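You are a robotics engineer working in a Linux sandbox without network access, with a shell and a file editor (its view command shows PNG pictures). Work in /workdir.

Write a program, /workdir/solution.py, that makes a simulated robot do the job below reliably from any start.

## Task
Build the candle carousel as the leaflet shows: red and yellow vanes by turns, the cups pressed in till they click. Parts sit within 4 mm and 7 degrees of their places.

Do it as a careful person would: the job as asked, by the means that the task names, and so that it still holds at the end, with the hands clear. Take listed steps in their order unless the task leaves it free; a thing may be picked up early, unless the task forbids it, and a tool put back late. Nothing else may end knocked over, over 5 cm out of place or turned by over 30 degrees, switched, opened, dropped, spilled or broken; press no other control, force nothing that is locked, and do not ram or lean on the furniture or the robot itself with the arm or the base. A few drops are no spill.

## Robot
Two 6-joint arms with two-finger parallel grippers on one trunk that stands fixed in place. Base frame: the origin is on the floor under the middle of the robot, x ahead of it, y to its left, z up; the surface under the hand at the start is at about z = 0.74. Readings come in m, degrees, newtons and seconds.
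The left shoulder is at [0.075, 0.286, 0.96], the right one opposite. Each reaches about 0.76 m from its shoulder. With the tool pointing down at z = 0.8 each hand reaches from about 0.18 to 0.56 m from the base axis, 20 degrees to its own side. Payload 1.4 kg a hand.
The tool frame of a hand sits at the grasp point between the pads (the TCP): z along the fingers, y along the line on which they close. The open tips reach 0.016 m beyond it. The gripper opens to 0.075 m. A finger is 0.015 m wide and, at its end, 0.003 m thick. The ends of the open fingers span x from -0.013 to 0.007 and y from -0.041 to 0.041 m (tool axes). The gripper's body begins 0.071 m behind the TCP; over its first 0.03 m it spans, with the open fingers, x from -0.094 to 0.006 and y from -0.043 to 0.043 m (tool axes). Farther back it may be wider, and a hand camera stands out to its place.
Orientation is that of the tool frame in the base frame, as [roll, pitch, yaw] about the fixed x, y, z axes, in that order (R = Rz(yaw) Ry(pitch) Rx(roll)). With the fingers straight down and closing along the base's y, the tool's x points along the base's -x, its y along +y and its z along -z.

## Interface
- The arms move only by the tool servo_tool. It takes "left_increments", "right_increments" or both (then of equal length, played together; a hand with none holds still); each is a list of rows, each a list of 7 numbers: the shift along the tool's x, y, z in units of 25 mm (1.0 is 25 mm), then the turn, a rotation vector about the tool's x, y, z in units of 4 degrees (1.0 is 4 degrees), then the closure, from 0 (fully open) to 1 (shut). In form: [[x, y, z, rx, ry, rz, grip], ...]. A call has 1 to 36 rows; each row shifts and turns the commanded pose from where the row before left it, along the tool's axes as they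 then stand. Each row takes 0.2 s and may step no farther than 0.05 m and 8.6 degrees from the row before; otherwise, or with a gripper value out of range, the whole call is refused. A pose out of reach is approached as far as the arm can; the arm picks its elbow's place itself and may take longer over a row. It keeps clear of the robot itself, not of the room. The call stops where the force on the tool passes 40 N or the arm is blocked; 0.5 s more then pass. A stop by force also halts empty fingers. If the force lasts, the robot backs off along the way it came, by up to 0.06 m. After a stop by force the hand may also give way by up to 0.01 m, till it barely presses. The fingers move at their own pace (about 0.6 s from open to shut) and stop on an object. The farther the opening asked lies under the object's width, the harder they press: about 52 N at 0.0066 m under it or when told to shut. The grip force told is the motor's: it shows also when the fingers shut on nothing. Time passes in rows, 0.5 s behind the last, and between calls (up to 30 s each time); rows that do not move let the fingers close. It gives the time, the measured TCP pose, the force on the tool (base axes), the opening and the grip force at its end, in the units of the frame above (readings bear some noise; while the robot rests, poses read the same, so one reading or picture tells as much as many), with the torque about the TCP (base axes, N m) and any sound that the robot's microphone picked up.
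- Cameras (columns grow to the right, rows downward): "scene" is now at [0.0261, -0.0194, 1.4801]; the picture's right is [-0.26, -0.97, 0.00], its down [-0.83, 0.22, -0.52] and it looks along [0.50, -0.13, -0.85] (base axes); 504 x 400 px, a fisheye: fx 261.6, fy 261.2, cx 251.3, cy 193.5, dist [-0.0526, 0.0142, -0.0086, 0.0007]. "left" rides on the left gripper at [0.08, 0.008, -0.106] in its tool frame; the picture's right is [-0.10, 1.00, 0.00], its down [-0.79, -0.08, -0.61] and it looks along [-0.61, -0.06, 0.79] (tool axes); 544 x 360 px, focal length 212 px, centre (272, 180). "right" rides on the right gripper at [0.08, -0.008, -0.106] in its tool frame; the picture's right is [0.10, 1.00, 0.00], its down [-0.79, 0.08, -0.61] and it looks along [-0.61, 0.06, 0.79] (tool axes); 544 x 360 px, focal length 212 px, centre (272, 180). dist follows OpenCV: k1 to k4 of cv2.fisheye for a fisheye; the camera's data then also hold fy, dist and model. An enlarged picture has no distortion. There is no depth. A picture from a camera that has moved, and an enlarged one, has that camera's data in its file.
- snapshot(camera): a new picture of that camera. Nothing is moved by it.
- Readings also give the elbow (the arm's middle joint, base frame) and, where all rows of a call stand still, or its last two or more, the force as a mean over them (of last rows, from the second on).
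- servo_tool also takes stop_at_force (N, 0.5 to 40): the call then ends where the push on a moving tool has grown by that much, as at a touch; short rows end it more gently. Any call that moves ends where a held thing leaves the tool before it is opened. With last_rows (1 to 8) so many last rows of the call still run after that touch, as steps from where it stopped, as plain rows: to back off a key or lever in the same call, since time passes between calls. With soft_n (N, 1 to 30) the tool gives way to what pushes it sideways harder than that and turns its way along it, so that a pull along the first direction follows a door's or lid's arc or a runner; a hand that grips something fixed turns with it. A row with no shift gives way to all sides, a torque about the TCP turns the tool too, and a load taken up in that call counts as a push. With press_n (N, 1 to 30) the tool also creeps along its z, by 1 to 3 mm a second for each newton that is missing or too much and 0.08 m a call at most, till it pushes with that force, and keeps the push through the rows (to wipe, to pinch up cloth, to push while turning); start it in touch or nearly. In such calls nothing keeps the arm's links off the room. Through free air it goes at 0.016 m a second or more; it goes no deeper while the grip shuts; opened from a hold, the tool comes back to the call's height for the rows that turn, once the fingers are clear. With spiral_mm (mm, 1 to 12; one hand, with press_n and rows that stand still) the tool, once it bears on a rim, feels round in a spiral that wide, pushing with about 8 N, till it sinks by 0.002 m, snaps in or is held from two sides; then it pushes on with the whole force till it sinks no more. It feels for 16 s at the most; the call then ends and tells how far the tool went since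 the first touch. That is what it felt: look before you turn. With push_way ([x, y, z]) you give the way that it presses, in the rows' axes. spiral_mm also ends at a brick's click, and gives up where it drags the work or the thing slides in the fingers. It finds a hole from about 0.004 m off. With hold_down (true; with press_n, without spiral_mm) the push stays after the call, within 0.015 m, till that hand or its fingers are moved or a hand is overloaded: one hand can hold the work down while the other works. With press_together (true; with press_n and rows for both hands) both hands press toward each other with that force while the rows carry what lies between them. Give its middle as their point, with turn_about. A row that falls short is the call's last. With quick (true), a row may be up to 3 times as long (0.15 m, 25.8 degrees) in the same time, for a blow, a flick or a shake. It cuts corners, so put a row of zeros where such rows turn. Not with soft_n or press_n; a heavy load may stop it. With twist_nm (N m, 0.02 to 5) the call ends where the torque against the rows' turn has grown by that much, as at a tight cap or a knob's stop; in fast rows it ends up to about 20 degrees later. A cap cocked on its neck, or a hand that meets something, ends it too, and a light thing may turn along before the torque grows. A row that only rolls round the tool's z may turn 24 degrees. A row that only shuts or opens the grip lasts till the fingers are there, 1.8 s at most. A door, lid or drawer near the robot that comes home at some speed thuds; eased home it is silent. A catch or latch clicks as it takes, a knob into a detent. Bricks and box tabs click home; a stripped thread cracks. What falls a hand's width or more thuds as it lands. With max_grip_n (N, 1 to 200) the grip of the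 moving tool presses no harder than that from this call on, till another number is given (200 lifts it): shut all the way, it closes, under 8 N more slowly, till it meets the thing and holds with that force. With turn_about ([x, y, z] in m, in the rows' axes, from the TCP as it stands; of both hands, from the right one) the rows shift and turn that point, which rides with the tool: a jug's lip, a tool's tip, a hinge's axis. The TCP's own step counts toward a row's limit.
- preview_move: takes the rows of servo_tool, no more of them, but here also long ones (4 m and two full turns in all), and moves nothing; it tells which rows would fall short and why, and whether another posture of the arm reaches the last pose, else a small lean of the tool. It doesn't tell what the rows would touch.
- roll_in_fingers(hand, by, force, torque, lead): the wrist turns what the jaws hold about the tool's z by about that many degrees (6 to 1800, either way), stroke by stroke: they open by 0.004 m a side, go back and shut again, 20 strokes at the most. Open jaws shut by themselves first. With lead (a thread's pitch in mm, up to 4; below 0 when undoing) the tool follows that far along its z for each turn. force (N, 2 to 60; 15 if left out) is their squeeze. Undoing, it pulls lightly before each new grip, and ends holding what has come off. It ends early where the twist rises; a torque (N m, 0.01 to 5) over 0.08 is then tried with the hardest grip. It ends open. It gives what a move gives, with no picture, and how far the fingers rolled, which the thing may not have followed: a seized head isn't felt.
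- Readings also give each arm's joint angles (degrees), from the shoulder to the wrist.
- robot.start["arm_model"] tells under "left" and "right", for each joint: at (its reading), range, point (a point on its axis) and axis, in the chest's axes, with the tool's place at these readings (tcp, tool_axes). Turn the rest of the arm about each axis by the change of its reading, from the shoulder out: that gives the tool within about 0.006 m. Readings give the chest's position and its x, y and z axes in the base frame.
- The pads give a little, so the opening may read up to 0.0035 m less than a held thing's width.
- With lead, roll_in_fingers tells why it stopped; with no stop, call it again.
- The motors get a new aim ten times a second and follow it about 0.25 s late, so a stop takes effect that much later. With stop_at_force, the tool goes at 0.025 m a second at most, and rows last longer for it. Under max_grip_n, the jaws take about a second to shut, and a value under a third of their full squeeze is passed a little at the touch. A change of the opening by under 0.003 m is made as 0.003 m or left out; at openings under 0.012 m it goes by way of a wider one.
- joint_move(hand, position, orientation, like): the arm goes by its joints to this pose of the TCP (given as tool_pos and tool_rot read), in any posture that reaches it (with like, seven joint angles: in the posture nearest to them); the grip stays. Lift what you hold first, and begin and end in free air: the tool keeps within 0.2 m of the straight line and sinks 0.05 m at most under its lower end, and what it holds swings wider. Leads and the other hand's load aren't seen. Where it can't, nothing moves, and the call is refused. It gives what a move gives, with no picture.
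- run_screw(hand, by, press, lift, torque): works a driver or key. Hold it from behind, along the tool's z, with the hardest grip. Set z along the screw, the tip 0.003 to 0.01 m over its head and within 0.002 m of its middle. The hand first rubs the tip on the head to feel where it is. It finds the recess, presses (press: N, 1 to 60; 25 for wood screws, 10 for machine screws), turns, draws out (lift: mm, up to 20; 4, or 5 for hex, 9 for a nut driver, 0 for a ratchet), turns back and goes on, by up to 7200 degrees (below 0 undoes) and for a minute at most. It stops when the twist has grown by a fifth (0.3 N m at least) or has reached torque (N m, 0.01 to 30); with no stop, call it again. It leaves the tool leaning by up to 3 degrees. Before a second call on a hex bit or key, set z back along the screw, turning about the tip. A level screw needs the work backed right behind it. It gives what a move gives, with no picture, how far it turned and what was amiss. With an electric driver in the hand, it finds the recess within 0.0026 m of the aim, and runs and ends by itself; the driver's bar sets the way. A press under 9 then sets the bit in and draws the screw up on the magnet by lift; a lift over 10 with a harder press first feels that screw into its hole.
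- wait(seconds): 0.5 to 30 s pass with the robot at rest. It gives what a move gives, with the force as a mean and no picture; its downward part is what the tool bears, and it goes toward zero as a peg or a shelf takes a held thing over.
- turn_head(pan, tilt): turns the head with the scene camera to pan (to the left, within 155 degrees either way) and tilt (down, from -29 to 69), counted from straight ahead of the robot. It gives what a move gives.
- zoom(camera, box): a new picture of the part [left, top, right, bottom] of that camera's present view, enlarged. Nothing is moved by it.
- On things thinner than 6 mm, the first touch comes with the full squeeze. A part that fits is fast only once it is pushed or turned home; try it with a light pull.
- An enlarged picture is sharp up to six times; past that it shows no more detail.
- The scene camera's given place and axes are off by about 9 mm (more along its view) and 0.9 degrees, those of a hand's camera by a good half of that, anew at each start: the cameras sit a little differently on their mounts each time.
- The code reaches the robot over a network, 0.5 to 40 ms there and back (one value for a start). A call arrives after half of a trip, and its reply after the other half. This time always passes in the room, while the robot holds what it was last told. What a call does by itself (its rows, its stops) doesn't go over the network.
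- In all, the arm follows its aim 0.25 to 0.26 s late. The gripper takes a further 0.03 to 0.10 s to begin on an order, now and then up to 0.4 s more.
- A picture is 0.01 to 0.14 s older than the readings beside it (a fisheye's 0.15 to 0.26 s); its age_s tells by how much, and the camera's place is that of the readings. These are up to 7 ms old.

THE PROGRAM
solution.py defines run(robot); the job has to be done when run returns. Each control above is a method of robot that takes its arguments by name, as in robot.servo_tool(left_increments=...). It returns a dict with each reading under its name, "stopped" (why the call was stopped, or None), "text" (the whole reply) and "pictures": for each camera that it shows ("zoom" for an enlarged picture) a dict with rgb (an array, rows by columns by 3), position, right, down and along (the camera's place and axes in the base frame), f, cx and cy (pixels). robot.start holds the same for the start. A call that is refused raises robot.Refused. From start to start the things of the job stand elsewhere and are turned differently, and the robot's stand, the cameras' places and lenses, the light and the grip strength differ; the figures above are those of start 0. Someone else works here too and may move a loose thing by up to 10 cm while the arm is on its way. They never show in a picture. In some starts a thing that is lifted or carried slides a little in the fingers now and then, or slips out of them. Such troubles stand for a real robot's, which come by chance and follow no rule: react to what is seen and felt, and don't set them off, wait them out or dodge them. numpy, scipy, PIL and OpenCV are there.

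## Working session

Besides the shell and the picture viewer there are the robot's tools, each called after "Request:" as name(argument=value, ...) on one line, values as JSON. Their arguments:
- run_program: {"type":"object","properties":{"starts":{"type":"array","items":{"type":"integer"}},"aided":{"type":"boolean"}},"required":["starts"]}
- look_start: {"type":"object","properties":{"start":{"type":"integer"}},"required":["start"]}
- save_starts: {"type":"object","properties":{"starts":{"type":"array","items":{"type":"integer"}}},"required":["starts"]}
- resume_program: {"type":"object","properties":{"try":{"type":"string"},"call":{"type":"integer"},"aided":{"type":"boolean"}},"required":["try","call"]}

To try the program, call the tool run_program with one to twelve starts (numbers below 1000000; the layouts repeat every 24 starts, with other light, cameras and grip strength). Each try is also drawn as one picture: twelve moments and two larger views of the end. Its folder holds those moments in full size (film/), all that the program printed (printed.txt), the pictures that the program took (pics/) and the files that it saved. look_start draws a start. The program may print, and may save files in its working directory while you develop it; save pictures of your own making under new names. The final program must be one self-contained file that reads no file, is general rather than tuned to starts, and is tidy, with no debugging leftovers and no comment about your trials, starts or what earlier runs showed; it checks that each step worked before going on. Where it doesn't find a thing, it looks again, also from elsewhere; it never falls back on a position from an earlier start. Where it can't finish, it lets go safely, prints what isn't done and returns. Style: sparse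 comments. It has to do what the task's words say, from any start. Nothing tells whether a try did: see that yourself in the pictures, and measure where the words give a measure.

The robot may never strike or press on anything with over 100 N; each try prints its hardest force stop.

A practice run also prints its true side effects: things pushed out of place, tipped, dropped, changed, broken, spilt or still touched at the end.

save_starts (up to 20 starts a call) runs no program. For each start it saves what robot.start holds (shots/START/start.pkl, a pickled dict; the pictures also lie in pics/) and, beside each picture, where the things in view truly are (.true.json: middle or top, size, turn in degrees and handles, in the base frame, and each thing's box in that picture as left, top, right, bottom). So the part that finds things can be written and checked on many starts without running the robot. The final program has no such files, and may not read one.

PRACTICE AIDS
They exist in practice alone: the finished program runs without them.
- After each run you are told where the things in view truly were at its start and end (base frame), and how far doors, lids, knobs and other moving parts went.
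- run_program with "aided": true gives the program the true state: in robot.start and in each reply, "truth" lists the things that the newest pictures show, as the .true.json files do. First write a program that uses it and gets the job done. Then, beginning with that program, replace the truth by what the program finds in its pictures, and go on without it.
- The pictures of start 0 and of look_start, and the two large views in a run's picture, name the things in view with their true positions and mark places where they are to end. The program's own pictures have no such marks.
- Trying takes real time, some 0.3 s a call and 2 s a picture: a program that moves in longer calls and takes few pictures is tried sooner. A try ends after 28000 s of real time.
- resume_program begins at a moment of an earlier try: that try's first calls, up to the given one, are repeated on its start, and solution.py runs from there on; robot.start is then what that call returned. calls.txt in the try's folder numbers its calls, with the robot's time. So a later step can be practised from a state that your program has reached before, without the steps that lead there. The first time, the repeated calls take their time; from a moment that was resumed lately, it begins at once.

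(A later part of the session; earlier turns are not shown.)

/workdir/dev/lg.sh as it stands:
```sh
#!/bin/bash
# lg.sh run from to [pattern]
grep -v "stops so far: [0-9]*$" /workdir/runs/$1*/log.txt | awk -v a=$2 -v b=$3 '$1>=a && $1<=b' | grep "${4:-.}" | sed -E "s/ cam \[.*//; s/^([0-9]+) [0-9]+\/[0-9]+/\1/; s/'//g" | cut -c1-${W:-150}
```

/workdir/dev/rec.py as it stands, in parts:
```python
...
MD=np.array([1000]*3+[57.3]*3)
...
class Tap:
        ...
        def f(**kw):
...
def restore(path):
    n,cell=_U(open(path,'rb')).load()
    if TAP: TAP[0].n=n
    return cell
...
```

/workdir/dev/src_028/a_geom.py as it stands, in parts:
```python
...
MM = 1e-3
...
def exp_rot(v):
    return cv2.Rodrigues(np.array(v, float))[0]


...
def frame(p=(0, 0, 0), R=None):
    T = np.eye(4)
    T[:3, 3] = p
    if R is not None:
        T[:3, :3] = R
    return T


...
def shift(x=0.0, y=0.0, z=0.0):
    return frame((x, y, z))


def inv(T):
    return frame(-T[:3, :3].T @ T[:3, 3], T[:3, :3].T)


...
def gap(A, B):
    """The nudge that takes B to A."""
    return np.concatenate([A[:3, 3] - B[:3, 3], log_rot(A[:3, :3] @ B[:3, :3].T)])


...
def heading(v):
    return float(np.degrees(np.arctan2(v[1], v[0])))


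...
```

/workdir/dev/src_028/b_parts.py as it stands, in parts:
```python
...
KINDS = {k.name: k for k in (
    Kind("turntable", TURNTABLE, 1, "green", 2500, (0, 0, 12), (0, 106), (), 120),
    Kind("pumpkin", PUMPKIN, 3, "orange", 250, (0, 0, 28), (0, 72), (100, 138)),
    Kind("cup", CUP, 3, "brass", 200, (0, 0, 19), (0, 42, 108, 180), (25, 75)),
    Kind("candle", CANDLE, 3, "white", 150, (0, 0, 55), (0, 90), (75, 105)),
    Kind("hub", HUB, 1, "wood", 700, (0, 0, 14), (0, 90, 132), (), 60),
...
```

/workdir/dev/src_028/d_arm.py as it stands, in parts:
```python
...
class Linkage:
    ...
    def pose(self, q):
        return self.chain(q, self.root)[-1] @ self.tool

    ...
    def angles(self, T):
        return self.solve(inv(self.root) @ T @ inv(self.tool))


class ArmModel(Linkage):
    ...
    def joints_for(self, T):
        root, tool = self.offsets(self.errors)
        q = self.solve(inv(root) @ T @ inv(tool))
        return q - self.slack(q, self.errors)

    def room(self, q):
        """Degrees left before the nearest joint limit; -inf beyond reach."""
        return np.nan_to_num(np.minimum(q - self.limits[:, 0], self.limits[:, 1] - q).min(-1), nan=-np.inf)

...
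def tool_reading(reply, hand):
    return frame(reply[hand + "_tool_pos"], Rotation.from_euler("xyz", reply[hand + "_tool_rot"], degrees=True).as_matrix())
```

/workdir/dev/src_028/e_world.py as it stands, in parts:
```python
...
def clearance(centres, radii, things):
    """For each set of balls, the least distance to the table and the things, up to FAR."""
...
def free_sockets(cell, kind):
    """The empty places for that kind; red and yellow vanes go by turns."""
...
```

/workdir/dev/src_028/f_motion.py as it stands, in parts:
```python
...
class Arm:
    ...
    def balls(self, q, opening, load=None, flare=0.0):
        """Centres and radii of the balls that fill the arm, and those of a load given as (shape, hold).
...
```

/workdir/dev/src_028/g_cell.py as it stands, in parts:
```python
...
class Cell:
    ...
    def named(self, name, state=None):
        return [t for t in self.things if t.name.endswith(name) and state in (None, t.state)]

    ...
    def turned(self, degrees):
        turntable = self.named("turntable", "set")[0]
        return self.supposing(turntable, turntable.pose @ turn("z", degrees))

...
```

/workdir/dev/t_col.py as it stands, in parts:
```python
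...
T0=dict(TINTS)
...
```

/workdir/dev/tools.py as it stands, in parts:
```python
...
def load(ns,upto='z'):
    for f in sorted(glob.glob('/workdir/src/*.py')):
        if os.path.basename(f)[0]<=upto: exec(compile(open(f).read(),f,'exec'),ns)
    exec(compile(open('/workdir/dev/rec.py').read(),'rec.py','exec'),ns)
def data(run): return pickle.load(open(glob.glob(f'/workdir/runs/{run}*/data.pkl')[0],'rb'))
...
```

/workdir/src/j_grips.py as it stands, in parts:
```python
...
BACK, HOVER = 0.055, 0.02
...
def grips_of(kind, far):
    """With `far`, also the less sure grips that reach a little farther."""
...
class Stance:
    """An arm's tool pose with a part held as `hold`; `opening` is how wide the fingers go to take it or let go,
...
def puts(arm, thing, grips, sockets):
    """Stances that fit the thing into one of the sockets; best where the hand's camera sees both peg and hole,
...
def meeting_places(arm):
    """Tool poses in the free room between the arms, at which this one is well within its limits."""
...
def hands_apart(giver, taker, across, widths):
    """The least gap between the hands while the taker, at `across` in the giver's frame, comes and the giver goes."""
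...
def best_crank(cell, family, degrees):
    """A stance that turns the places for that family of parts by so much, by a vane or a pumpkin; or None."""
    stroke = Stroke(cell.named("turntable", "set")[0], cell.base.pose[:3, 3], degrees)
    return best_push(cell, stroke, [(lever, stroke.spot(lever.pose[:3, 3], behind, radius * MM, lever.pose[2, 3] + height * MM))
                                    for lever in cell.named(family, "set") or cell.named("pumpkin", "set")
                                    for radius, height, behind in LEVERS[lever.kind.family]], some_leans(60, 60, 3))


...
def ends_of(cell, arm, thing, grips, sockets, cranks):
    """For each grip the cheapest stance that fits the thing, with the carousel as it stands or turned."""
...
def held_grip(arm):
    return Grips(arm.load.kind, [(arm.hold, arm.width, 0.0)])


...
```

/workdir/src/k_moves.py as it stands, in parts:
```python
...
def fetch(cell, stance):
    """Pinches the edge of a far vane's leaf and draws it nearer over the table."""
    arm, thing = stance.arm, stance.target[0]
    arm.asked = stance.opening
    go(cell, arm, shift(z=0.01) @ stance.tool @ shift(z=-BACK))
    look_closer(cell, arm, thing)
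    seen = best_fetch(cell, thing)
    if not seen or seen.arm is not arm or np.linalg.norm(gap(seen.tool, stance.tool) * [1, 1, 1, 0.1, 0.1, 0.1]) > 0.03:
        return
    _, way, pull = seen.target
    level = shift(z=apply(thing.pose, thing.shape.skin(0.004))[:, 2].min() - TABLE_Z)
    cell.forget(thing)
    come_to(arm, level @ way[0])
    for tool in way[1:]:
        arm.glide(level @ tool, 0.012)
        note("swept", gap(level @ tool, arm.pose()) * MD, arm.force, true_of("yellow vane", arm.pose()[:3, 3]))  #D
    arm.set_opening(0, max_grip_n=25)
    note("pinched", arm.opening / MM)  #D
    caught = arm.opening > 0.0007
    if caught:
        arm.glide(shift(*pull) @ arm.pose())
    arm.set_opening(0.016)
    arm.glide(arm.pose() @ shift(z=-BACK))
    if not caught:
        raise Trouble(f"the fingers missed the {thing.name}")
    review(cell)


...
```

```bash
cd /workdir && W=170 dev/lg.sh 029_start43 394 445; W=170 dev/lg.sh 029_start43 480 565
```

```text
394 CHECKPOINT 394 
394 ROUTE cup 4.65 loose left 0.56 [-4.4 3.7 34.9]  left 4.09 0 lean 40.22 40.00
396 closer cup 0.69 [-1.4 7.9 4.3 0.8 0.2 4.3]
400 at grasp [-0.35 0.46 0.05 -0.35 -0.24 0.48]
401 closed cup 23.20 24.00 42.30
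406 observe [cup] [0.62] 0 0 [0.61 0.78] [192.0 70.0] [-0.18 0.48 0.22 -0.08 0.06 0.59]
407 CHECKPOINT 407 
407 ROUTE cup 4.06 held left 0.00 [-4.3 3.2 34.7]  left 4.06 0 lean 38.93 40.00
412 over True 1.12 23.35 0.33
416 observe [base, cup] [0.72 0.61] 5 0 [0.74 0.63 0.79 0.65] [175.0 189.0 118.0 136.0] [4.5 -1.7 1.6 0.2 -0.1 0.4] [0.63 -0.78 -0.34 -0.29 -0.32 0.01]
416 misfit 7.24 16.12 0.23
416 TROUBLE the cup cant be fitted as it is held
424 observe [cup] [0.61] 0 0 [0.63 0.78] [192.0 28.0] [-0.7 1.3 0.3 1.0 0.3 -0.0]
430 carousel [0.77 0.69 0.69 0.67 0.71 0.76 0.68] [0.54 -0.01] [0.1, 55.8]
431 CHECKPOINT 431 
431 ROUTE cup 4.33 held left 0.00 [-4.2 3.1 34.6]  left 4.33 0 lean 30.18 40.52
434 over True 0.28 23.27 0.32
438 observe [base, cup] [0.69 0.61] 5 0 [0.75 0.62 0.69 0.67] [198.0 193.0 158.0 130.0] [7.6 -2.6 1.3 -0.3 -0.5 -0.3] [1.0 -1.5 -0.5 -0.8 -0.6 -0.0]
438 misfit 7.69 18.30 0.57
438 TROUBLE the cup cant be fitted as it is held
441 observe [cup] [0.60] 0 0 [0.63 0.84] [192.0 15.0] [-0.9 1.4 0.3 1.0 0.7 0.0]
480 CHECKPOINT 480 
480 ROUTE cup 3.17 held right 0.00 [2.5 -6.6 36.3]  right 3.17 0 lean 40.25 39.67
487 over False 0.50 21.46 0.22
491 observe [base, cup] [0.79 0.56] 0 0 [0.86 0.54 0.78 0.65] [203.0 195.0 125.0 132.0] [7.5 0.4 -0.7 -0.0 -0.1 0.1] [-0.48 -0.49 0.20 -0.75 -0.39 0.84]
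491 misfit 9.05 21.47 0.90
491 TROUBLE the right hand doesnt reach that far
495 observe [cup] [0.59] 0 0 [0.61 0.82] [195.0 23.0] [-0.06 -0.41 -0.07 -0.08 -0.05 0.69]
501 carousel [0.78 0.71 0.70 0.66 0.71 0.76 0.68] [0.54 -0.01] [0.1, 56.8]
502 CHECKPOINT 502 
502 ROUTE cup 3.57 held right 0.00 [2.6 -5.7 36.1]  right 3.57 0 lean 30.49 40.16
509 over True 1.37 25.07 0.20
513 observe [base, cup] [0.81 0.57] 0 0 [0.87 0.57 0.81 0.64] [206.0 198.0 134.0 135.0] [4.6 -0.8 -1.2 -0.1 -0.1 -0.1] [0.28 0.29 0.07 0.13 -0.33 -0.59]
513 misfit 3.72 26.12 0.45
519 TROUBLE the right hand was stopped (it met something)
524 observe [cup] [0.48] 0 0 [0.56 0.04] [195.0 22.0] [-0.21 0.35 -0.84 -0.26 0.95 -0.65]
526 TEXT servo_tool stopped in row 14 (right hand): the arm was blocked; the commanded pose is now the measured one
526 TROUBLE again the right arm was stopped on its way (stopped in row 14 (right hand): the arm was blocked; the commanded pose is now the measured one)
528 observe [cup] [0.41] 0 0 [0.57 0.01] [186.0 60.0] [-0.3 -0.8 -1.5 -0.5 -1.0 -0.5]
534 carousel [0.77 0.70 0.70 0.67 0.72 0.75 0.69] [0.54 -0.01] [0.1, 56.3]
535 CHECKPOINT 535 
535 ROUTE cup 4.04 held right 0.00 [2.7 -6.0 38.6]  right 4.04 0 lean 29.33 39.79
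542 over False 0.73 27.71 0.06
546 observe [base, cup] [0.81 0.57] 0 0 [0.87 0.58 0.82 0.62] [161.0 189.0 137.0 144.0] [1.4 -1.6 -0.9 -0.2 0.1 -0.4] [-0.12 -0.11 0.08 -0.16 0.18 -0.09]
546 misfit 3.05 29.89 0.19
548 over True 1.00 15.36 0.19
550 observe [base, cup] [0.79 0.59] 0 0 [0.80 0.59 0.83 0.66] [219.0 187.0 190.0 141.0] [-0.4 -1.1 -0.6 -0.1 -0.0 0.1] [-0.15 -0.22 0.21 0.30 -0.02 -0.20]
550 misfit 1.23 16.15 0.49
554 over True 0.64 11.77 0.26
555 enter 3.40 10.31 0.24 F [2.2 0.4 3.4]
556 enter 0.38 7.12 0.17 F [1.8 0.2 0.5]
557 down 0.17 -1.08 0.05 F [-1.8 -0.2 1.1]
558 bear 9 1.45 -5.53 0.55 F [-0.6 0.9 7.9]
559 TEXT servo_tool stopped in row 4 (right hand): the arm was blocked; the commanded pose is now the measured one
559 bear 15 1.26 -1.26 0.21 F [-2.5 -1.5 -0.4]
561 rest 1.00 -0.99 0.43 F [-2.7 -1.6 1.1]
561 TROUBLE the cup doesnt click
```

```bash
cd /workdir/dev && cat replay.py | head -40; cat > t_ck.py <<'EOF'
from replay import *
import time,glob,sys
load(globals(),'y')
def ck(run,n):
    return restore(glob.glob('/workdir/runs/%s*/ck%04d.pkl'%(run,n))[0])
EOF
cat > t1.py <<'EOF'
from t_ck import *
np.set_printoptions(precision=3,suppress=True)
for n in (1367,1387,1397):
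    c=ck('029_start43',n)
    print(n,c.base.pose[:3,3],[a.model.root[:3,3]+a.model.errors[6:9]*MM for a in c.arms])
    kind=KINDS['yellow vane']; S=free_sockets(c,kind)
    print([ (s.pose()[:3,3],round(heading(s.pose()[:,0]))) for s in S])
    t=(c.named(kind.name,'held') or c.named(kind.name,'loose'))[0]
    print('cranks',[(d,bool(best_crank(c,'vane',d))) for d in (30,-30)])
    for a in c.arms:
        E=ends_of(c,a,t,grips_of(kind,False),S,[]); print(a.hand,len(E),sorted(round(s.cost,2) for s in E.values())[:6])
        if a.load:
            print(inv(a.hold)[:3,3]/MM, inv(a.hold)[:3,2])
            for d in range(-120,121,20):
                with c.turned(d):
                    q=a.model.joints_for(np.array([s.pose()@inv(a.hold) for s in S]))
                    print(d,a.model.room(q),[round(s.cost,2) for s in puts(a,t,held_grip(a),S)])
EOF
OMP_NUM_THREADS=1 python3 t1.py
```

```text
from tools import *
class Replay:
    """offline robot: zooms come from the recording with the nearest box, else are resampled from the tiles"""
    def __init__(s,d):
        s.start=d['start']; s.d=d; s.Z=[(np.array(l[1]['box']),p[1]) for l,p in zip([l for l in d['L'] if l[0]=='zoom'],[p for p in d['P'] if 'dist' not in p[1]]) if l[1]['camera']=='scene']
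        s.state=[l[2] for l in d['L'] if l[0]=='turn_head'][0]; s.full=[p[1] for p in d['P'] if 'dist' in p[1]][0]; s.n=0
    def servo_tool(s,**k): return s.state
    def turn_head(s,**k): return s.state
    def snapshot(s,**k): return {'pictures':{'scene':s.full}}
    def zoom(s,camera,box):
        b=np.array(box); s.n+=1
        def cost(z):
            c=z[0]; m=(b[:2]+b[2:])/2; out=max(0,*(c[:2]-m+min(22,(b[2]-b[0])/2.5)),*(m-c[2:]+min(22,(b[2]-b[0])/2.5)))
            return out*10+abs((c[2]-c[0])-(b[2]-b[0]))*.5+.1*np.abs(c-b).max()
        return {'pictures':{'zoom':min(s.Z,key=cost)[1]}}
def truths(d): return list({(t['name'],tuple(t['centre'])):t for p in d['P'] for t in p[3] or []}.values())
1367 [ 0.543 -0.008  0.740] [array([0.070, 0.304, 0.962]), array([ 0.074, -0.291,  0.966])]
[(array([ 0.527, -0.021,  0.945]), -140), (array([ 0.562, -0.015,  0.945]), -20), (array([0.539, 0.013, 0.945]), 100)]
cranks [(30, True), (-30, True)]
left 73 [np.float64(0.45), np.float64(0.46), np.float64(0.47), np.float64(0.5), np.float64(0.51), np.float64(0.52)]
right 48 [np.float64(0.43), np.float64(0.46), np.float64(0.51), np.float64(0.51), np.float64(0.52), np.float64(0.52)]
1387 [ 0.543 -0.008  0.740] [array([0.070, 0.304, 0.962]), array([ 0.074, -0.291,  0.966])]
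[(array([ 0.527, -0.021,  0.945]), -140), (array([ 0.562, -0.015,  0.945]), -20), (array([0.539, 0.013, 0.945]), 100)]
cranks [(30, True), (-30, True)]
left 73 [np.float64(0.45), np.float64(0.46), np.float64(0.47), np.float64(0.5), np.float64(0.51), np.float64(0.52)]
right 48 [np.float64(0.43), np.float64(0.46), np.float64(0.51), np.float64(0.51), np.float64(0.52), np.float64(0.52)]
[68.945 -2.871 28.579] [ 0.350  0.823 -0.447]
-120 [  -inf   -inf 48.658] []
-100 [   -inf -49.217  20.346] []
-80 [   -inf -20.852    -inf] []
-60 [ -inf 9.350  -inf] []
-40 [  -inf 25.224   -inf] []
-20 [  -inf 37.005   -inf] []
0 [  -inf 48.783   -inf] []
20 [-49.314  21.825    -inf] []
40 [-20.464    -inf    -inf] []
60 [9.589  -inf  -inf] []
80 [25.354   -inf   -inf] []
100 [37.071   -inf   -inf] []
120 [48.805   -inf   -inf] []
1397 [ 0.543 -0.008  0.740] [array([0.070, 0.304, 0.962]), array([ 0.074, -0.291,  0.966])]
[(array([ 0.528, -0.021,  0.945]), -140), (array([ 0.563, -0.014,  0.945]), -20), (array([0.540, 0.013, 0.944]), 100)]
cranks [(30, True), (-30, True)]
left 73 [np.float64(0.45), np.float64(0.46), np.float64(0.47), np.float64(0.5), np.float64(0.51), np.float64(0.52)]
right 48 [np.float64(0.43), np.float64(0.46), np.float64(0.51), np.float64(0.51), np.float64(0.52), np.float64(0.52)]
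[69.178 -3.391 28.688] [ 0.367  0.808 -0.460]
-120 [  -inf   -inf 48.945] []
-100 [   -inf -47.449  21.391] []
-80 [   -inf -23.400    -inf] []
-60 [ -inf 8.264  -inf] []
-40 [  -inf 24.907   -inf] []
-20 [  -inf 37.047   -inf] []
0 [  -inf 48.939   -inf] []
20 [-47.920  22.770    -inf] []
40 [-22.976    -inf    -inf] []
60 [8.410  -inf  -inf] []
80 [24.969   -inf   -inf] []
100 [37.093   -inf   -inf] []
120 [48.990   -inf   -inf] []
```

```bash
cd /workdir && ls shots | head -50; python3 - <<'EOF'
import json,glob
for s in range(24):
    fs=glob.glob(f'/workdir/shots/{s}/pics/*scene*.true.json')+glob.glob(f'/workdir/shots/start{s}/pics/*scene*.true.json')
    if not fs: print(s,None); continue
    T=json.load(open(fs[0]))
    T=T if isinstance(T,list) else T.get('things',T)
    b=[t for t in T if 'base' in t['name']]
    far=[(t['name'].split()[-1],[round(x,2) for x in t['centre'][:2]]) for t in T if t['centre'][0]>.69 and 'leaflet' not in t['name']]
    print(s,[(t['centre'][:2],t['yaw']) for t in b],far)
EOF
```

```text
0
1
10
11
2
3
4
5
6
7
8
9
0 [([0.453, 0.001], -74.0)] []
1 [([0.485, -0.026], -101.0)] []
2 [([0.454, 0.032], -102.0)] [('vane', [0.72, -0.1]), ('vane', [0.72, -0.32])]
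3 [([0.482, 0.086], -59.0)] [('pumpkin', [0.72, -0.29])]
4 [([0.464, 0.084], -84.0)] []
5 [([0.476, 0.101], -100.0)] [('pumpkin', [0.77, -0.2]), ('vane', [0.7, 0.01])]
6 [([0.494, -0.006], -77.0)] [('vane', [0.77, -0.17]), ('vane', [0.71, -0.34])]
7 [([0.514, 0.033], -88.0)] [('vane', [0.71, -0.26])]
8 [([0.487, -0.004], -88.0)] [('vane', [0.7, -0.14]), ('vane', [0.72, -0.25]), ('vane', [0.76, -0.39])]
9 [([0.51, -0.006], -79.0)] []
10 [([0.523, -0.007], -71.0)] [('vane', [0.7, -0.23])]
11 [([0.514, 0.038], -64.0)] []
12 None
13 None
14 None
15 None
16 None
17 None
18 None
19 None
20 None
21 None
22 None
23 None
```

```bash
cd /workdir/dev && cat > t1.py <<'EOF'
from t_ck import *
np.set_printoptions(precision=3,suppress=True)
c=ck('029_start43',1387)
kind=KINDS['yellow vane']; S=free_sockets(c,kind); t=c.named(kind.name,'held')[0]
a=c.arms[1]; L=c.arms[0]
for d in (-60,-40,-20,0,20):
  with c.turned(d):
    T=S[1].pose()@inv(a.hold)
    for nm,TT,w in (('seat',T,a.width+.009),('back',T@shift(z=-.4*BACK),a.width+.009),('back2',T@shift(z=-BACK),a.width+.009),('up',shift(z=.034)@T,a.width)):
        q=a.model.joints_for(TT)
        print(d,nm,[round(float(a.clearance(q,w,None,[t],False,fl)[0])*1000,1) for fl in (0,.02,.05)],end=' | ')
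    cs,rs=a.balls(a.model.joints_for(T)[None],a.width+.009,None,.05)
    print([(x.name,round(float(clearance(cs,rs,[x])[0])*1000,1)) for x in c.things if x is not t and clearance(cs,rs,[x])[0]<.01])
E=ends_of(c,L,t,grips_of(kind,False),S,[])
st=Stance(0.0, a, a.pose(), a.hold, a.width, None, 0, t)
for e in sorted(E.values(),key=lambda s:s.cost)[:40]:
    across=st.hold@inv(e.hold)
    ap=hands_apart(a,L,across,(st.width,e.width))
    room=L.model.room(L.model.joints_for(meeting_places(a)@across))
    print(round(e.cost,2),inv(e.hold)[:3,3]/MM,inv(e.hold)[:3,2],round(ap*1000,1),int((room>8).sum()))
print(st.hold, inv(st.hold)[:3,2])
EOF
OMP_NUM_THREADS=1 python3 t1.py
```

```text
-60 seat [2.7, 1.1, -1.3] | -60 back [3.6, 2.0, -0.4] | -60 back2 [17.1, 15.5, 13.1] | -60 up [32.0, 30.4, 28.0] | [('red vane', -1.3)]
-40 seat [2.7, 1.1, -1.3] | -40 back [3.6, 2.0, -0.4] | -40 back2 [17.1, 15.5, 13.1] | -40 up [32.0, 30.4, 28.0] | [('red vane', -1.3)]
-20 seat [2.7, 1.1, -1.3] | -20 back [3.6, 2.0, -0.4] | -20 back2 [17.1, 15.5, 13.1] | -20 up [32.0, 30.4, 28.0] | [('red vane', -1.3)]
0 seat [2.7, 1.1, -1.3] | 0 back [3.6, 2.0, -0.4] | 0 back2 [17.1, 15.5, 13.1] | 0 up [31.9, 30.3, 27.9] | [('red vane', -1.3)]
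20 seat [2.7, 1.1, -1.3] | 20 back [3.6, 2.0, -0.4] | 20 back2 [17.1, 15.5, 13.1] | 20 up [31.9, 30.3, 27.9] | [('red vane', -1.3)]
0.45 [56.100 -2.239 28.519] [-0.500  0.746 -0.440] -27.7 767
0.46 [55.626 -2.429 28.631] [-0.342  0.810 -0.477] -31.6 795
0.47 [56.528 -1.980 28.366] [-0.643  0.660 -0.389] -35.1 735
0.5 [56.898 -1.662 28.179] [-0.766  0.554 -0.326] -18.6 692
0.51 [73.626 -2.429 28.631] [-0.342  0.810 -0.477] -26.2 778
0.52 [55.121 -2.546 28.699] [-0.174  0.849 -0.500] -36.5 836
0.52 [57.198 -1.292 27.961] [-0.866  0.431 -0.254] -16.3 669
0.52 [73.121 -2.546 28.699] [-0.174  0.849 -0.500] -31.3 824
0.53 [74.100 -2.239 28.519] [-0.500  0.746 -0.440] -34.1 741
0.57 [56.528 -1.980 28.366] [-0.643  0.660 -0.389] -45.6 1477
0.58 [59.600 -7.462 31.595] [-0.500  0.746 -0.440] -33.0 750
0.58 [58.020 -8.097 31.969] [-0.342  0.810 -0.477] -25.5 776
0.58 [74.528 -1.980 28.366] [-0.643  0.660 -0.389] -24.5 714
0.58 [56.898 -1.662 28.179] [-0.766  0.554 -0.326] -37.1 1470
0.6 [72.600 -2.585 28.723] [ 0.000  0.862 -0.508] -40.2 859
0.6 [61.028 -6.600 31.088] [-0.643  0.660 -0.389] -32.5 724
0.62 [74.528 -1.980 28.366] [-0.643  0.660 -0.389] -35.4 1424
0.62 [56.336 -8.485 32.198] [-0.174  0.849 -0.500] -40.2 820
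0.63 [74.898 -1.662 28.179] [-0.766  0.554 -0.326] -11.0 696
0.64 [61.028 -6.600 31.088] [-0.643  0.660 -0.389] -42.1 1449
0.65 [62.260 -5.538 30.462] [-0.766  0.554 -0.326] -16.1 684
0.65 [74.336 -8.485 32.198] [-0.174  0.849 -0.500] -26.8 803
0.65 [76.020 -8.097 31.969] [-0.342  0.810 -0.477] -28.8 761
0.65 [75.198 -1.292 27.961] [-0.866  0.431 -0.254] -5.1 659
0.67 [63.260 -4.308 29.738] [-0.866  0.431 -0.254] -11.4 656
0.68 [77.600 -7.462 31.595] [-0.500  0.746 -0.440] -33.8 724
0.68 [74.100 -2.239 28.519] [-0.500  0.746 -0.440] -48.2 1409
0.68 [74.898 -1.662 28.179] [-0.766  0.554 -0.326] -34.4 1401
0.69 [54.600 -2.585 28.723] [ 0.000  0.862 -0.508] -36.9 873
0.69 [91.121 -2.546 28.699] [-0.174  0.849 -0.500] -27.3 805
0.7 [62.260 -5.538 30.462] [-0.766  0.554 -0.326] -39.9 1429
0.72 [91.626 -2.429 28.631] [-0.342  0.810 -0.477] -28.9 759
0.72 [72.600 -8.616 32.275] [ 0.000  0.862 -0.508] -36.4 839
0.72 [90.600 -2.585 28.723] [ 0.000  0.862 -0.508] -32.3 842
0.72 [79.028 -6.600 31.088] [-0.643  0.660 -0.389] -37.8 1378
0.72 [77.600 -7.462 31.595] [-0.500  0.746 -0.440] -44.3 1364
0.74 [79.028 -6.600 31.088] [-0.643  0.660 -0.389] -20.0 698
0.75 [57.419 -0.884 27.721] [-0.940  0.295 -0.174] -5.2 634
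0.77 [72.079 -2.546 28.699] [ 0.174  0.849 -0.500] -39.6 907
0.77 [92.100 -2.239 28.519] [-0.500  0.746 -0.440] -30.8 725
[[-0.937  0.310 -0.162  0.070]
 [ 0.005  0.475  0.880 -0.024]
 [ 0.350  0.823 -0.447 -0.009]
 [ 0.000  0.000  0.000  1.000]] [ 0.350  0.823 -0.447]
```

```bash
cd /workdir; grep -h "blocked" runs/*/log.txt | cut -c1-140 | wc -l; grep -l "blocked" runs/*/log.txt
```

```text
24
runs/018_start2/log.txt
runs/023_start11/log.txt
runs/023_start3/log.txt
runs/023_start7/log.txt
runs/023_start8/log.txt
runs/026_start13/log.txt
runs/026_start19/log.txt
runs/029_start43/log.txt
```

```bash
cd /workdir && for r in runs/028_start2? runs/029_start*; do echo $r; awk '/ROUTE cup.*held/{c=$0} / bear /{l=$0} /heard: snap/{s=1} / rest /{ split(c,a," "); print "   cost",a[5],a[7], "|", l; }' $r/log.txt | cut -c1-120; done; W=170 dev/lg.sh 029_start43 615 632;  W=170 dev/lg.sh 029_start43 862 884
```

```text
runs/028_start20
   cost 0.54 left | 303 455/684 bear 21 5.45 -3.06 1.24 F [0.0 1.2 19.4]
   cost 0.51 left | 360 536/805 bear 21 5.63 -2.92 1.65 F [-0.4 0.6 18.6]
   cost 0.47 right | 413 621/931 bear 21 4.84 -6.19 0.99 F [1.3 1.1 15.0]
runs/028_start21
   cost 0.54 left | 324 490/724 bear 21 4.07 -5.96 0.49 F [0.9 -0.3 18.8]
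   cost 0.52 left | 374 560/834 bear 21 4.05 -4.93 1.17 F [3.3 -1.3 16.4]
   cost 1.58 right | 438 654/966 bear 21 6.60 -6.87 1.52 F [-2.6 -1.3 20.8]
runs/028_start22
   cost 0.51 left | 350 526/745 bear 21 4.98 -2.53 0.78 F [-0.4 -0.4 19.3]
   cost 0.53 left | 402 599/854 bear 21 5.06 -3.27 1.42 F [1.6 0.6 18.8]
   cost 0.56 right | 447 680/969 bear 21 4.46 -5.30 0.72 F [1.5 1.9 19.0]
runs/028_start23
   cost 0.56 left | 302 452/680 bear 21 5.42 -3.07 1.65 F [-1.2 1.6 20.0]
   cost 0.65 right | 356 532/795 bear 15 2.67 -3.69 0.18 F [1.6 0.3 13.5]
   cost 0.79 left | 409 616/919 bear 21 4.88 -3.06 0.20 F [0.3 -0.4 20.2]
runs/029_start36
   cost 0.56 left | 393 636/1035 bear 27 6.81 -8.17 1.51 F [1.1 -0.3 21.3]
   cost 0.92 left | 444 708/1143 bear 21 3.48 -5.08 1.09 F [-0.8 2.0 17.7]
   cost 0.57 right | 526 857/1371 bear 21 5.18 -6.17 1.23 F [0.3 0.3 15.9]
runs/029_start38
   cost 0.50 left | 318 475/787 bear 21 4.61 -4.81 1.73 F [0.5 0.0 18.1]
   cost 0.53 left | 367 544/888 bear 21 4.62 -4.05 0.51 F [0.5 -1.2 18.2]
   cost 1.25 right | 418 625/1007 bear 21 3.45 -7.32 0.53 F [3.2 2.3 16.9]
runs/029_start40
   cost 0.54 left | 333 477/805 bear 21 5.72 -3.45 1.68 F [-0.8 0.9 20.4]
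   cost 0.62 left | 385 548/915 bear 21 3.42 -2.21 0.75 F [-0.3 -0.5 20.8]
   cost 0.50 right | 454 655/1075 bear 21 4.65 -5.15 1.52 F [-0.5 -0.1 18.9]
runs/029_start43
   cost 0.53 left | 314 460/785 bear 21 5.51 -7.29 1.22 F [0.3 -0.5 17.9]
   cost 0.98 right | 381 565/958 bear 27 5.02 -10.49 1.85 F [-0.7 0.2 20.6]
   cost 4.04 right | 559 972/1710 bear 15 1.26 -1.26 0.21 F [-2.5 -1.5 -0.4]
   cost 5.11 right | 626 1097/1970 bear 15 1.15 -0.32 0.58 F [-3.0 -1.3 0.4]
   cost 5.65 right | 671 1176/2142 bear 15 1.19 0.22 0.39 F [-2.8 -1.5 0.2]
   cost 5.47 right | 714 1250/2287 bear 15 0.53 -0.52 0.25 F [-2.1 -1.3 0.4]
   cost 6.66 right | 880 1606/2969 bear 21 2.34 1.84 0.81 F [-5.6 -1.6 1.9]
615 over True 1.16 17.70 0.78
617 observe [base, cup] [0.77 0.58] 0 0 [0.85 0.56 0.72 0.65] [223.0 192.0 119.0 141.0] [-0.77 -0.35 -0.22 0.01 -0.00 0.10] [-0.21 0.07 -0.04 -0.04 0.11 0.47]
617 misfit 1.41 17.88 0.67
622 over True 0.52 12.16 0.26
623 enter 0.21 1.45 0.37 F [2.6 1.2 0.5]
624 down 0.77 0.01 0.49 F [-1.6 -1.8 3.4]
625 bear 9 1.15 -4.49 0.47 F [1.5 1.1 8.6]
626 TEXT servo_tool stopped in row 4 (right hand): the arm was blocked; the commanded pose is now the measured one
626 bear 15 1.15 -0.32 0.58 F [-3.0 -1.3 0.4]
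630 rest 0.79 -0.38 0.38 F [-3.3 -1.6 0.8]
630 TROUBLE the cup doesnt click
864 over False 1.92 24.24 0.62
866 observe [base, cup] [0.77 0.55] 0 0 [0.83 0.56 0.77 0.60] [219.0 194.0 114.0 140.0] [1.6 0.5 -0.3 0.1 -0.2 0.2] [-0.33 -0.37 -0.02 -0.35 -0.27 0.36]
866 misfit 0.61 24.25 0.76
872 over False 1.73 11.77 0.20
873 enter 2.01 10.64 0.44 F [2.2 0.3 0.4]
874 enter 1.97 10.45 0.43 F [3.2 0.2 1.7]
875 enter 2.12 10.95 0.76 F [0.8 -0.8 2.0]
876 rubbed 0.69 4.69 0.30 F [-2.3 -0.6 0.0]
877 down 1.33 0.34 0.31 F [1.6 0.5 3.1]
878 bear 9 2.48 -4.53 0.70 F [-0.8 1.0 6.5]
879 bear 15 4.99 -8.84 1.19 F [0.9 0.2 16.4]
880 TEXT servo_tool heard: snap | stopped in row 4 (right hand): the arm was blocked; the commanded pose is now the measured one
880 bear 21 2.34 1.84 0.81 F [-5.6 -1.6 1.9]
882 rest 14.68 12.42 2.62 F [0.00 -0.50 0.20]
```

```bash
cd /workdir && grep -H -B1 -A1 "arm was blocked" runs/02[369]*/log.txt | cut -c1-150 | sed 's#runs/##; s#/log.txt##' | grep -v "^--" | head -70
```

```text
023_start11-484 716/989 bear 15 4.78 -6.81 2.43 F [-0.6 0.7 11.9]
023_start11:485 718/994 TEXT servo_tool heard: snap | stops so far: 1 | stopped in row 4 (left hand): the arm was blocked; the commanded 
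023_start11-485 718/994 bear 20 1.33 -1.99 0.93 F [-2.7 2.2 4.3]
023_start3-474 700/943 bear 20 5.71 -5.62 1.61 F [0.6 -1.1 14.2]
023_start3:475 702/946 TEXT servo_tool heard: snap | stops so far: 1 | stopped in row 3 (left hand): the arm was blocked; the commanded p
023_start3-475 702/946 bear 25 0.55 -1.71 0.52 F [0.1 -1.1 4.3]
023_start7-610 894/1268 bear 9 2.29 -1.82 0.50 F [1.4 0.7 6.3]
023_start7:611 896/1272 TEXT servo_tool stops so far: 1 | stopped in row 5 (right hand): the arm was blocked; the commanded pose is now t
023_start7-611 896/1272 bear 15 0.52 0.39 0.10 F [0.40 -0.90 1.00]
023_start7-702 1015/1490 bear 9 2.16 -1.76 0.64 F [1.0 -0.2 9.4]
023_start7:703 1017/1495 TEXT servo_tool stops so far: 2 | stopped in row 5 (right hand): the arm was blocked; the commanded pose is now 
023_start7-703 1017/1495 bear 15 1.83 0.63 0.97 F [0.2 0.1 1.9]
023_start7-800 1147/1822 bear 9 2.18 -1.90 1.05 F [-0.3 1.8 7.8]
023_start7:801 1149/1827 TEXT servo_tool stops so far: 3 | stopped in row 5 (right hand): the arm was blocked; the commanded pose is now 
023_start7-801 1149/1827 bear 15 0.69 0.61 0.35 F [0.30 -0.10 0.30]
023_start7-900 1283/2142 bear 9 1.59 -2.18 0.56 F [2.2 0.3 5.3]
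023_start7:901 1285/2146 TEXT servo_tool stops so far: 4 | stopped in row 5 (right hand): the arm was blocked; the commanded pose is now 
023_start7-901 1285/2146 bear 15 0.77 0.39 0.42 F [-0.8 -1.5 1.4]
023_start7-1000 1418/2417 bear 9 2.62 -2.35 0.48 F [0.2 0.0 8.2]
023_start7:1001 1420/2420 TEXT servo_tool stops so far: 5 | stopped in row 5 (right hand): the arm was blocked; the commanded pose is now
023_start7-1001 1420/2420 bear 15 0.50 0.54 0.82 F [-0.7 -0.6 1.7]
023_start7-1100 1552/2582 bear 9 2.00 -2.25 0.92 F [0.4 1.4 7.1]
023_start7:1101 1554/2585 TEXT servo_tool stops so far: 6 | stopped in row 5 (right hand): the arm was blocked; the commanded pose is now
023_start7-1101 1554/2585 bear 15 0.87 0.28 0.12 F [-0.7 -1.2 1.7]
023_start7-1200 1690/2781 bear 9 1.94 -1.54 0.74 F [0.0 0.5 8.8]
023_start7:1201 1692/2785 TEXT servo_tool stops so far: 7 | stopped in row 5 (right hand): the arm was blocked; the commanded pose is now
023_start7-1201 1692/2785 bear 15 1.32 0.45 0.47 F [-2.6 -0.7 4.7]
023_start7-1306 1839/2978 bear 9 1.76 -2.76 0.41 F [-0.4 -0.9 9.5]
023_start7:1307 1841/2981 TEXT servo_tool stops so far: 8 | stopped in row 5 (right hand): the arm was blocked; the commanded pose is now
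023_start7-1307 1841/2981 bear 15 1.45 0.04 0.46 F [-0.4 -1.7 2.0]
023_start7-1401 1964/3136 bear 9 2.04 -1.95 0.24 F [1.8 1.1 5.3]
023_start7:1402 1966/3139 TEXT servo_tool stops so far: 9 | stopped in row 5 (right hand): the arm was blocked; the commanded pose is now
023_start7-1402 1966/3139 bear 15 0.74 0.48 0.56 F [-0.7 -0.2 2.0]
023_start8-363 532/721 bear 15 4.45 -4.38 0.43 F [0.3 -1.0 13.3]
023_start8:364 533/725 TEXT servo_tool heard: snap | stops so far: 1 | stopped in row 3 (left hand): the arm was blocked; the commanded p
023_start8-364 533/725 bear 20 0.36 -1.25 0.97 F [1.0 0.5 1.4]
026_start13-419 622/887 bear 15 3.92 -4.98 0.67 F [0.8 -0.3 13.3]
026_start13:420 624/890 TEXT servo_tool heard: snap | stopped in row 3 (left hand): the arm was blocked; the commanded pose is now the me
026_start13-420 624/890 bear 21 0.71 -1.56 0.44 F [0.5 0.4 3.2]
026_start19-478 811/1227 bear 15 4.10 -8.60 1.25 F [1.5 0.4 13.8]
026_start19:479 813/1230 TEXT servo_tool heard: snap | stopped in row 4 (right hand): the arm was blocked; the commanded pose is now the 
026_start19-479 813/1230 bear 21 1.64 0.96 0.69 F [-5.1 -0.6 1.8]
026_start19-705 1131/1655 ROUTE red vane 0.27 held right 0.00 [61.9 8.7 22.4]  right 0.27 0 lean 62.22 63.86
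026_start19:706 1135/1666 TEXT servo_tool stopped in row 13 (right hand): the arm was blocked; the commanded pose is now the measured one
026_start19:706 1135/1666 TROUBLE the right arm was stopped on its way (stopped in row 13 (right hand): the arm was blocked; the commande
026_start19-708 1136/1670 load 0.60 [7.6 0.4 28.8 0.2 -28.9 0.4] 1.90
029_start43-524 903/1577 observe ['cup'] [0.48] 0 0 [0.56 0.04] [195.0 22.0] [-0.21 0.35 -0.84 -0.26 0.95 -0.65] cam [-0.13 -0.20 -0.11 -
029_start43:526 912/1592 TEXT servo_tool stopped in row 14 (right hand): the arm was blocked; the commanded pose is now the measured one
029_start43:526 912/1592 TROUBLE again the right arm was stopped on its way (stopped in row 14 (right hand): the arm was blocked; the com
029_start43-528 912/1595 observe ['cup'] [0.41] 0 0 [0.57 0.01] [186.0 60.0] [-0.3 -0.8 -1.5 -0.5 -1.0 -0.5] cam [-0.13 -0.06 -0.07 -0.01
029_start43-558 970/1706 bear 9 1.45 -5.53 0.55 F [-0.6 0.9 7.9]
029_start43:559 972/1710 TEXT servo_tool stopped in row 4 (right hand): the arm was blocked; the commanded pose is now the measured one
029_start43-559 972/1710 bear 15 1.26 -1.26 0.21 F [-2.5 -1.5 -0.4]
029_start43-625 1095/1964 bear 9 1.15 -4.49 0.47 F [1.5 1.1 8.6]
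029_start43:626 1097/1970 TEXT servo_tool stopped in row 4 (right hand): the arm was blocked; the commanded pose is now the measured one
029_start43-626 1097/1970 bear 15 1.15 -0.32 0.58 F [-3.0 -1.3 0.4]
029_start43-670 1174/2138 bear 9 2.81 -3.49 0.70 F [1.9 0.6 8.5]
029_start43:671 1176/2142 TEXT servo_tool stopped in row 4 (right hand): the arm was blocked; the commanded pose is now the measured one
029_start43-671 1176/2142 bear 15 1.19 0.22 0.39 F [-2.8 -1.5 0.2]
029_start43-713 1248/2282 bear 9 2.58 -5.26 0.86 F [0.9 -0.1 6.2]
029_start43:714 1250/2287 TEXT servo_tool stopped in row 4 (right hand): the arm was blocked; the commanded pose is now the measured one
029_start43-714 1250/2287 bear 15 0.53 -0.52 0.25 F [-2.1 -1.3 0.4]
029_start43-879 1604/2965 bear 15 4.99 -8.84 1.19 F [0.9 0.2 16.4]
029_start43:880 1606/2969 TEXT servo_tool heard: snap | stopped in row 4 (right hand): the arm was blocked; the commanded pose is now the
029_start43-880 1606/2969 bear 21 2.34 1.84 0.81 F [-5.6 -1.6 1.9]
```

```bash
cd /workdir/dev && cat > t1.py <<'EOF'
from t_ck import *
import pickle,re,os
np.set_printoptions(precision=1,suppress=True,linewidth=200)
for run in ('029_start43','028_start21','029_start38','029_start36'):
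    D=glob.glob('/workdir/runs/%s*'%run)[0]
    d=pickle.load(open(D+'/data.pkl','rb')); L={l[4]:l for l in d['L']}
    cks=sorted(int(f[-8:-4]) for f in glob.glob(D+'/ck*.pkl'))
    lines=[l.split() for l in open(D+'/log.txt')]
    c=ck(run,cks[0])
    for l in lines:
        if len(l)>3 and l[2]=='bear' and l[3] in('15','21','27','35'):
            n=int(l[0]); name,kw,st,text,_,_=L[n]
            hand='left' if 'left_increments' in kw else 'right'; a=c.arms[hand=='right']
            # walk back to the start of pressing
            k=n
            while not any(x[0]==str(k-1) and x[2]=='down' for x in lines): k-=1
            T=tool_reading(L[k-1][2],hand); T0=T.copy(); q0=a.model.angles(T)
            for m in range(k,n+1):
                for r in L[m][1][hand+'_increments']:
                    T=T@frame(np.array(r[:3])*.025,exp_rot(np.radians(np.array(r[3:6])*4)))
            print(run,n,l[3],'BLOCK' if 'blocked' in text else '     ','rows',len(kw[hand+'_increments']),'lead',gap(T,T0)*MD,'dq',a.model.angles(T)-q0,'q',q0)
EOF
OMP_NUM_THREADS=1 python3 t1.py
```

```text
029_start43 313 15       rows 2 lead [-51.3  21.9 -51.0   4.1  11.9  -1.1] dq [-0.0  4.0  3.2  5.0 -3.3 -0.1] q [-33.3  43.4   0.6 -67.7  22.8  50.3]
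029_start43 314 21       rows 2 lead [-72.5  31.7 -69.6   5.7  16.6  -1.3] dq [-0.0  5.9  4.4  6.6 -4.5 -0.1] q [-33.3  43.4   0.6 -67.7  22.8  50.3]
029_start43 379 15       rows 2 lead [-23.7 -26.0 -40.1  -8.1   5.3  -0.7] dq [-0.1  3.4  1.8  2.2 -6.3  0.0] q [ 16.0  47.4  -6.9 -50.1  38.8  75.7]
029_start43 380 21       rows 2 lead [-36.0 -37.1 -59.0 -11.3   7.6  -0.8] dq [-0.1  5.2  2.9  2.4 -8.8  0.0] q [ 16.0  47.4  -6.9 -50.1  38.8  75.7]
029_start43 381 27       rows 2 lead [-48.7 -48.4 -76.8 -14.6   9.8  -0.6] dq [ -0.1   7.0   3.9   2.6 -11.3   0.1] q [ 16.0  47.4  -6.9 -50.1  38.8  75.7]
029_start43 559 15 BLOCK rows 4 lead [-68.2 -37.3 -97.3  -9.8  17.0  -1.3] dq [ 0.0  6.1  3.3 10.0 -2.7  0.0] q [ 23.3  69.1 -44.5 -65.7  18.0  15.8]
029_start43 626 15 BLOCK rows 4 lead [ -67.8  -38.7 -101.9  -10.4   17.1   -2.1] dq [ 0.0  6.2  3.9  9.6 -3.9 -0.1] q [ 21.8  69.2 -44.6 -65.5  25.4  23.6]
029_start43 671 15 BLOCK rows 4 lead [-68.1 -40.3 -97.8 -10.1  17.0  -2.0] dq [-0.2  5.2  5.0  9.5 -3.5  0.1] q [ 22.0  67.0 -40.7 -68.2  24.8  22.7]
029_start43 714 15 BLOCK rows 4 lead [ -79.4  -40.6 -103.6  -10.2   19.4   -0.9] dq [ 0.0  5.7  4.2 12.0 -1.5  0.0] q [ 24.5  61.5 -28.0 -80.7  11.7   4.8]
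029_start43 879 15       rows 4 lead [-64.7 -36.1 -98.2  -9.9  16.3  -1.8] dq [ 0.1  6.0  3.7  9.1 -3.4 -0.2] q [ 22.7  74.5 -55.1 -59.0  22.3  22.3]
029_start43 880 21 BLOCK rows 4 lead [ -95.1  -53.1 -132.0  -14.0   22.6   -2.2] dq [ 0.1  8.5  5.3 12.4 -4.7 -0.2] q [ 22.7  74.5 -55.1 -59.0  22.3  22.3]
028_start21 323 15       rows 2 lead [-44.9  29.8 -49.3   6.0  10.7  -0.8] dq [ 0.0  4.3  2.7  4.9 -3.0 -0.0] q [-43.0  45.1  -2.1 -63.7  21.8  53.7]
028_start21 324 21       rows 2 lead [-64.0  42.6 -67.4   8.3  15.0  -0.9] dq [-0.0  6.2  3.9  6.5 -4.2  0.0] q [-43.0  45.1  -2.1 -63.7  21.8  53.7]
028_start21 373 15       rows 2 lead [-44.5  22.6 -56.1   6.6  10.4   0.4] dq [-0.1  4.7  2.6  4.5  3.6 -0.1] q [-15.6  61.2 -33.9 -42.7 -28.9 -57.2]
028_start21 374 21       rows 2 lead [-63.2  32.0 -78.5   9.2  14.3   0.4] dq [-0.1  6.9  3.7  5.7  5.0 -0.2] q [-15.6  61.2 -33.9 -42.7 -28.9 -57.2]
028_start21 437 15       rows 3 lead [-58.8 -29.8 -71.6  -6.9  13.9  -0.2] dq [-0.2  5.4  3.4  6.7 -0.9  0.2] q [ 23.1  69.4 -48.0 -47.5   6.4  14.4]
028_start21 438 21       rows 3 lead [-85.1 -42.1 -97.4  -9.7  19.4  -0.3] dq [-0.1  7.8  4.9  9.0 -1.3  0.2] q [ 23.1  69.4 -48.0 -47.5   6.4  14.4]
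029_start38 317 15       rows 2 lead [-47.4  24.3 -50.2   6.0  10.7   0.8] dq [ 0.3  4.3  2.8  4.8  3.0 -0.2] q [-15.2  48.2  -8.3 -59.4 -24.7 -52.6]
029_start38 318 21       rows 2 lead [-67.8  33.4 -69.3   8.4  14.7   0.9] dq [ 0.3  6.3  4.0  6.2  4.3 -0.2] q [-15.2  48.2  -8.3 -59.4 -24.7 -52.6]
029_start38 366 15       rows 2 lead [-35.6  33.2 -32.8   8.0   7.2   1.1] dq [0.2 3.1 2.6 4.5 3.6 0.0] q [-29.3  28.3  28.2 -74.9 -27.4 -58.4]
029_start38 367 21       rows 2 lead [-50.6  46.5 -44.7  11.3  10.0   1.2] dq [0.2 4.6 3.6 6.0 5.1 0.0] q [-29.3  28.3  28.2 -74.9 -27.4 -58.4]
029_start38 417 15       rows 2 lead [-27.1 -31.8 -52.8  -9.5   5.2  -0.4] dq [ 0.0  3.9  3.5  1.1 -6.6 -0.3] q [ 23.7  60.2 -29.9 -36.5  36.9  83.8]
029_start38 418 21       rows 2 lead [-39.5 -45.5 -74.5 -13.2   7.3  -0.2] dq [ 0.0  5.9  4.7  1.3 -9.1 -0.3] q [ 23.7  60.2 -29.9 -36.5  36.9  83.8]
029_start36 391 15       rows 2 lead [-42.4  19.6 -39.2   4.3   9.4  -0.0] dq [ 0.1  3.6  2.6  4.1  0.0 -0.1] q [-24.1  37.4   9.7 -71.3  -0.9   2.8]
029_start36 392 21       rows 2 lead [-61.0  27.9 -54.6   6.1  13.2  -0.1] dq [ 0.0  5.4  3.7  5.5  0.1 -0.1] q [-24.1  37.4   9.7 -71.3  -0.9   2.8]
029_start36 393 27       rows 2 lead [-79.3  36.1 -68.2   7.8  16.9  -0.1] dq [ 0.0  7.1  4.7  6.8  0.2 -0.2] q [-24.1  37.4   9.7 -71.3  -0.9   2.8]
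029_start36 443 15       rows 2 lead [-15.4  -4.4 -36.9  -1.5   5.1   0.1] dq [-0.1  4.0  0.7 -3.0 -5.0  0.1] q [-55.1  51.4 -14.4 -36.1   7.1 -56.1]
029_start36 444 21       rows 2 lead [-22.8  -4.1 -53.6  -1.9   7.2   0.2] dq [-0.2  5.6  1.6 -4.7 -7.0  0.1] q [-55.1  51.4 -14.4 -36.1   7.1 -56.1]
029_start36 525 15       rows 2 lead [-44.9 -33.0 -55.6  -8.3   9.9  -0.8] dq [-0.1  4.2  3.8  4.4 -3.6 -0.0] q [ 24.3  58.1 -27.6 -46.3  26.9  55.1]
029_start36 526 21       rows 2 lead [-64.1 -46.0 -76.8 -11.6  13.7  -0.8] dq [-0.1  6.3  5.3  5.7 -5.0 -0.0] q [ 24.3  58.1 -27.6 -46.3  26.9  55.1]
```

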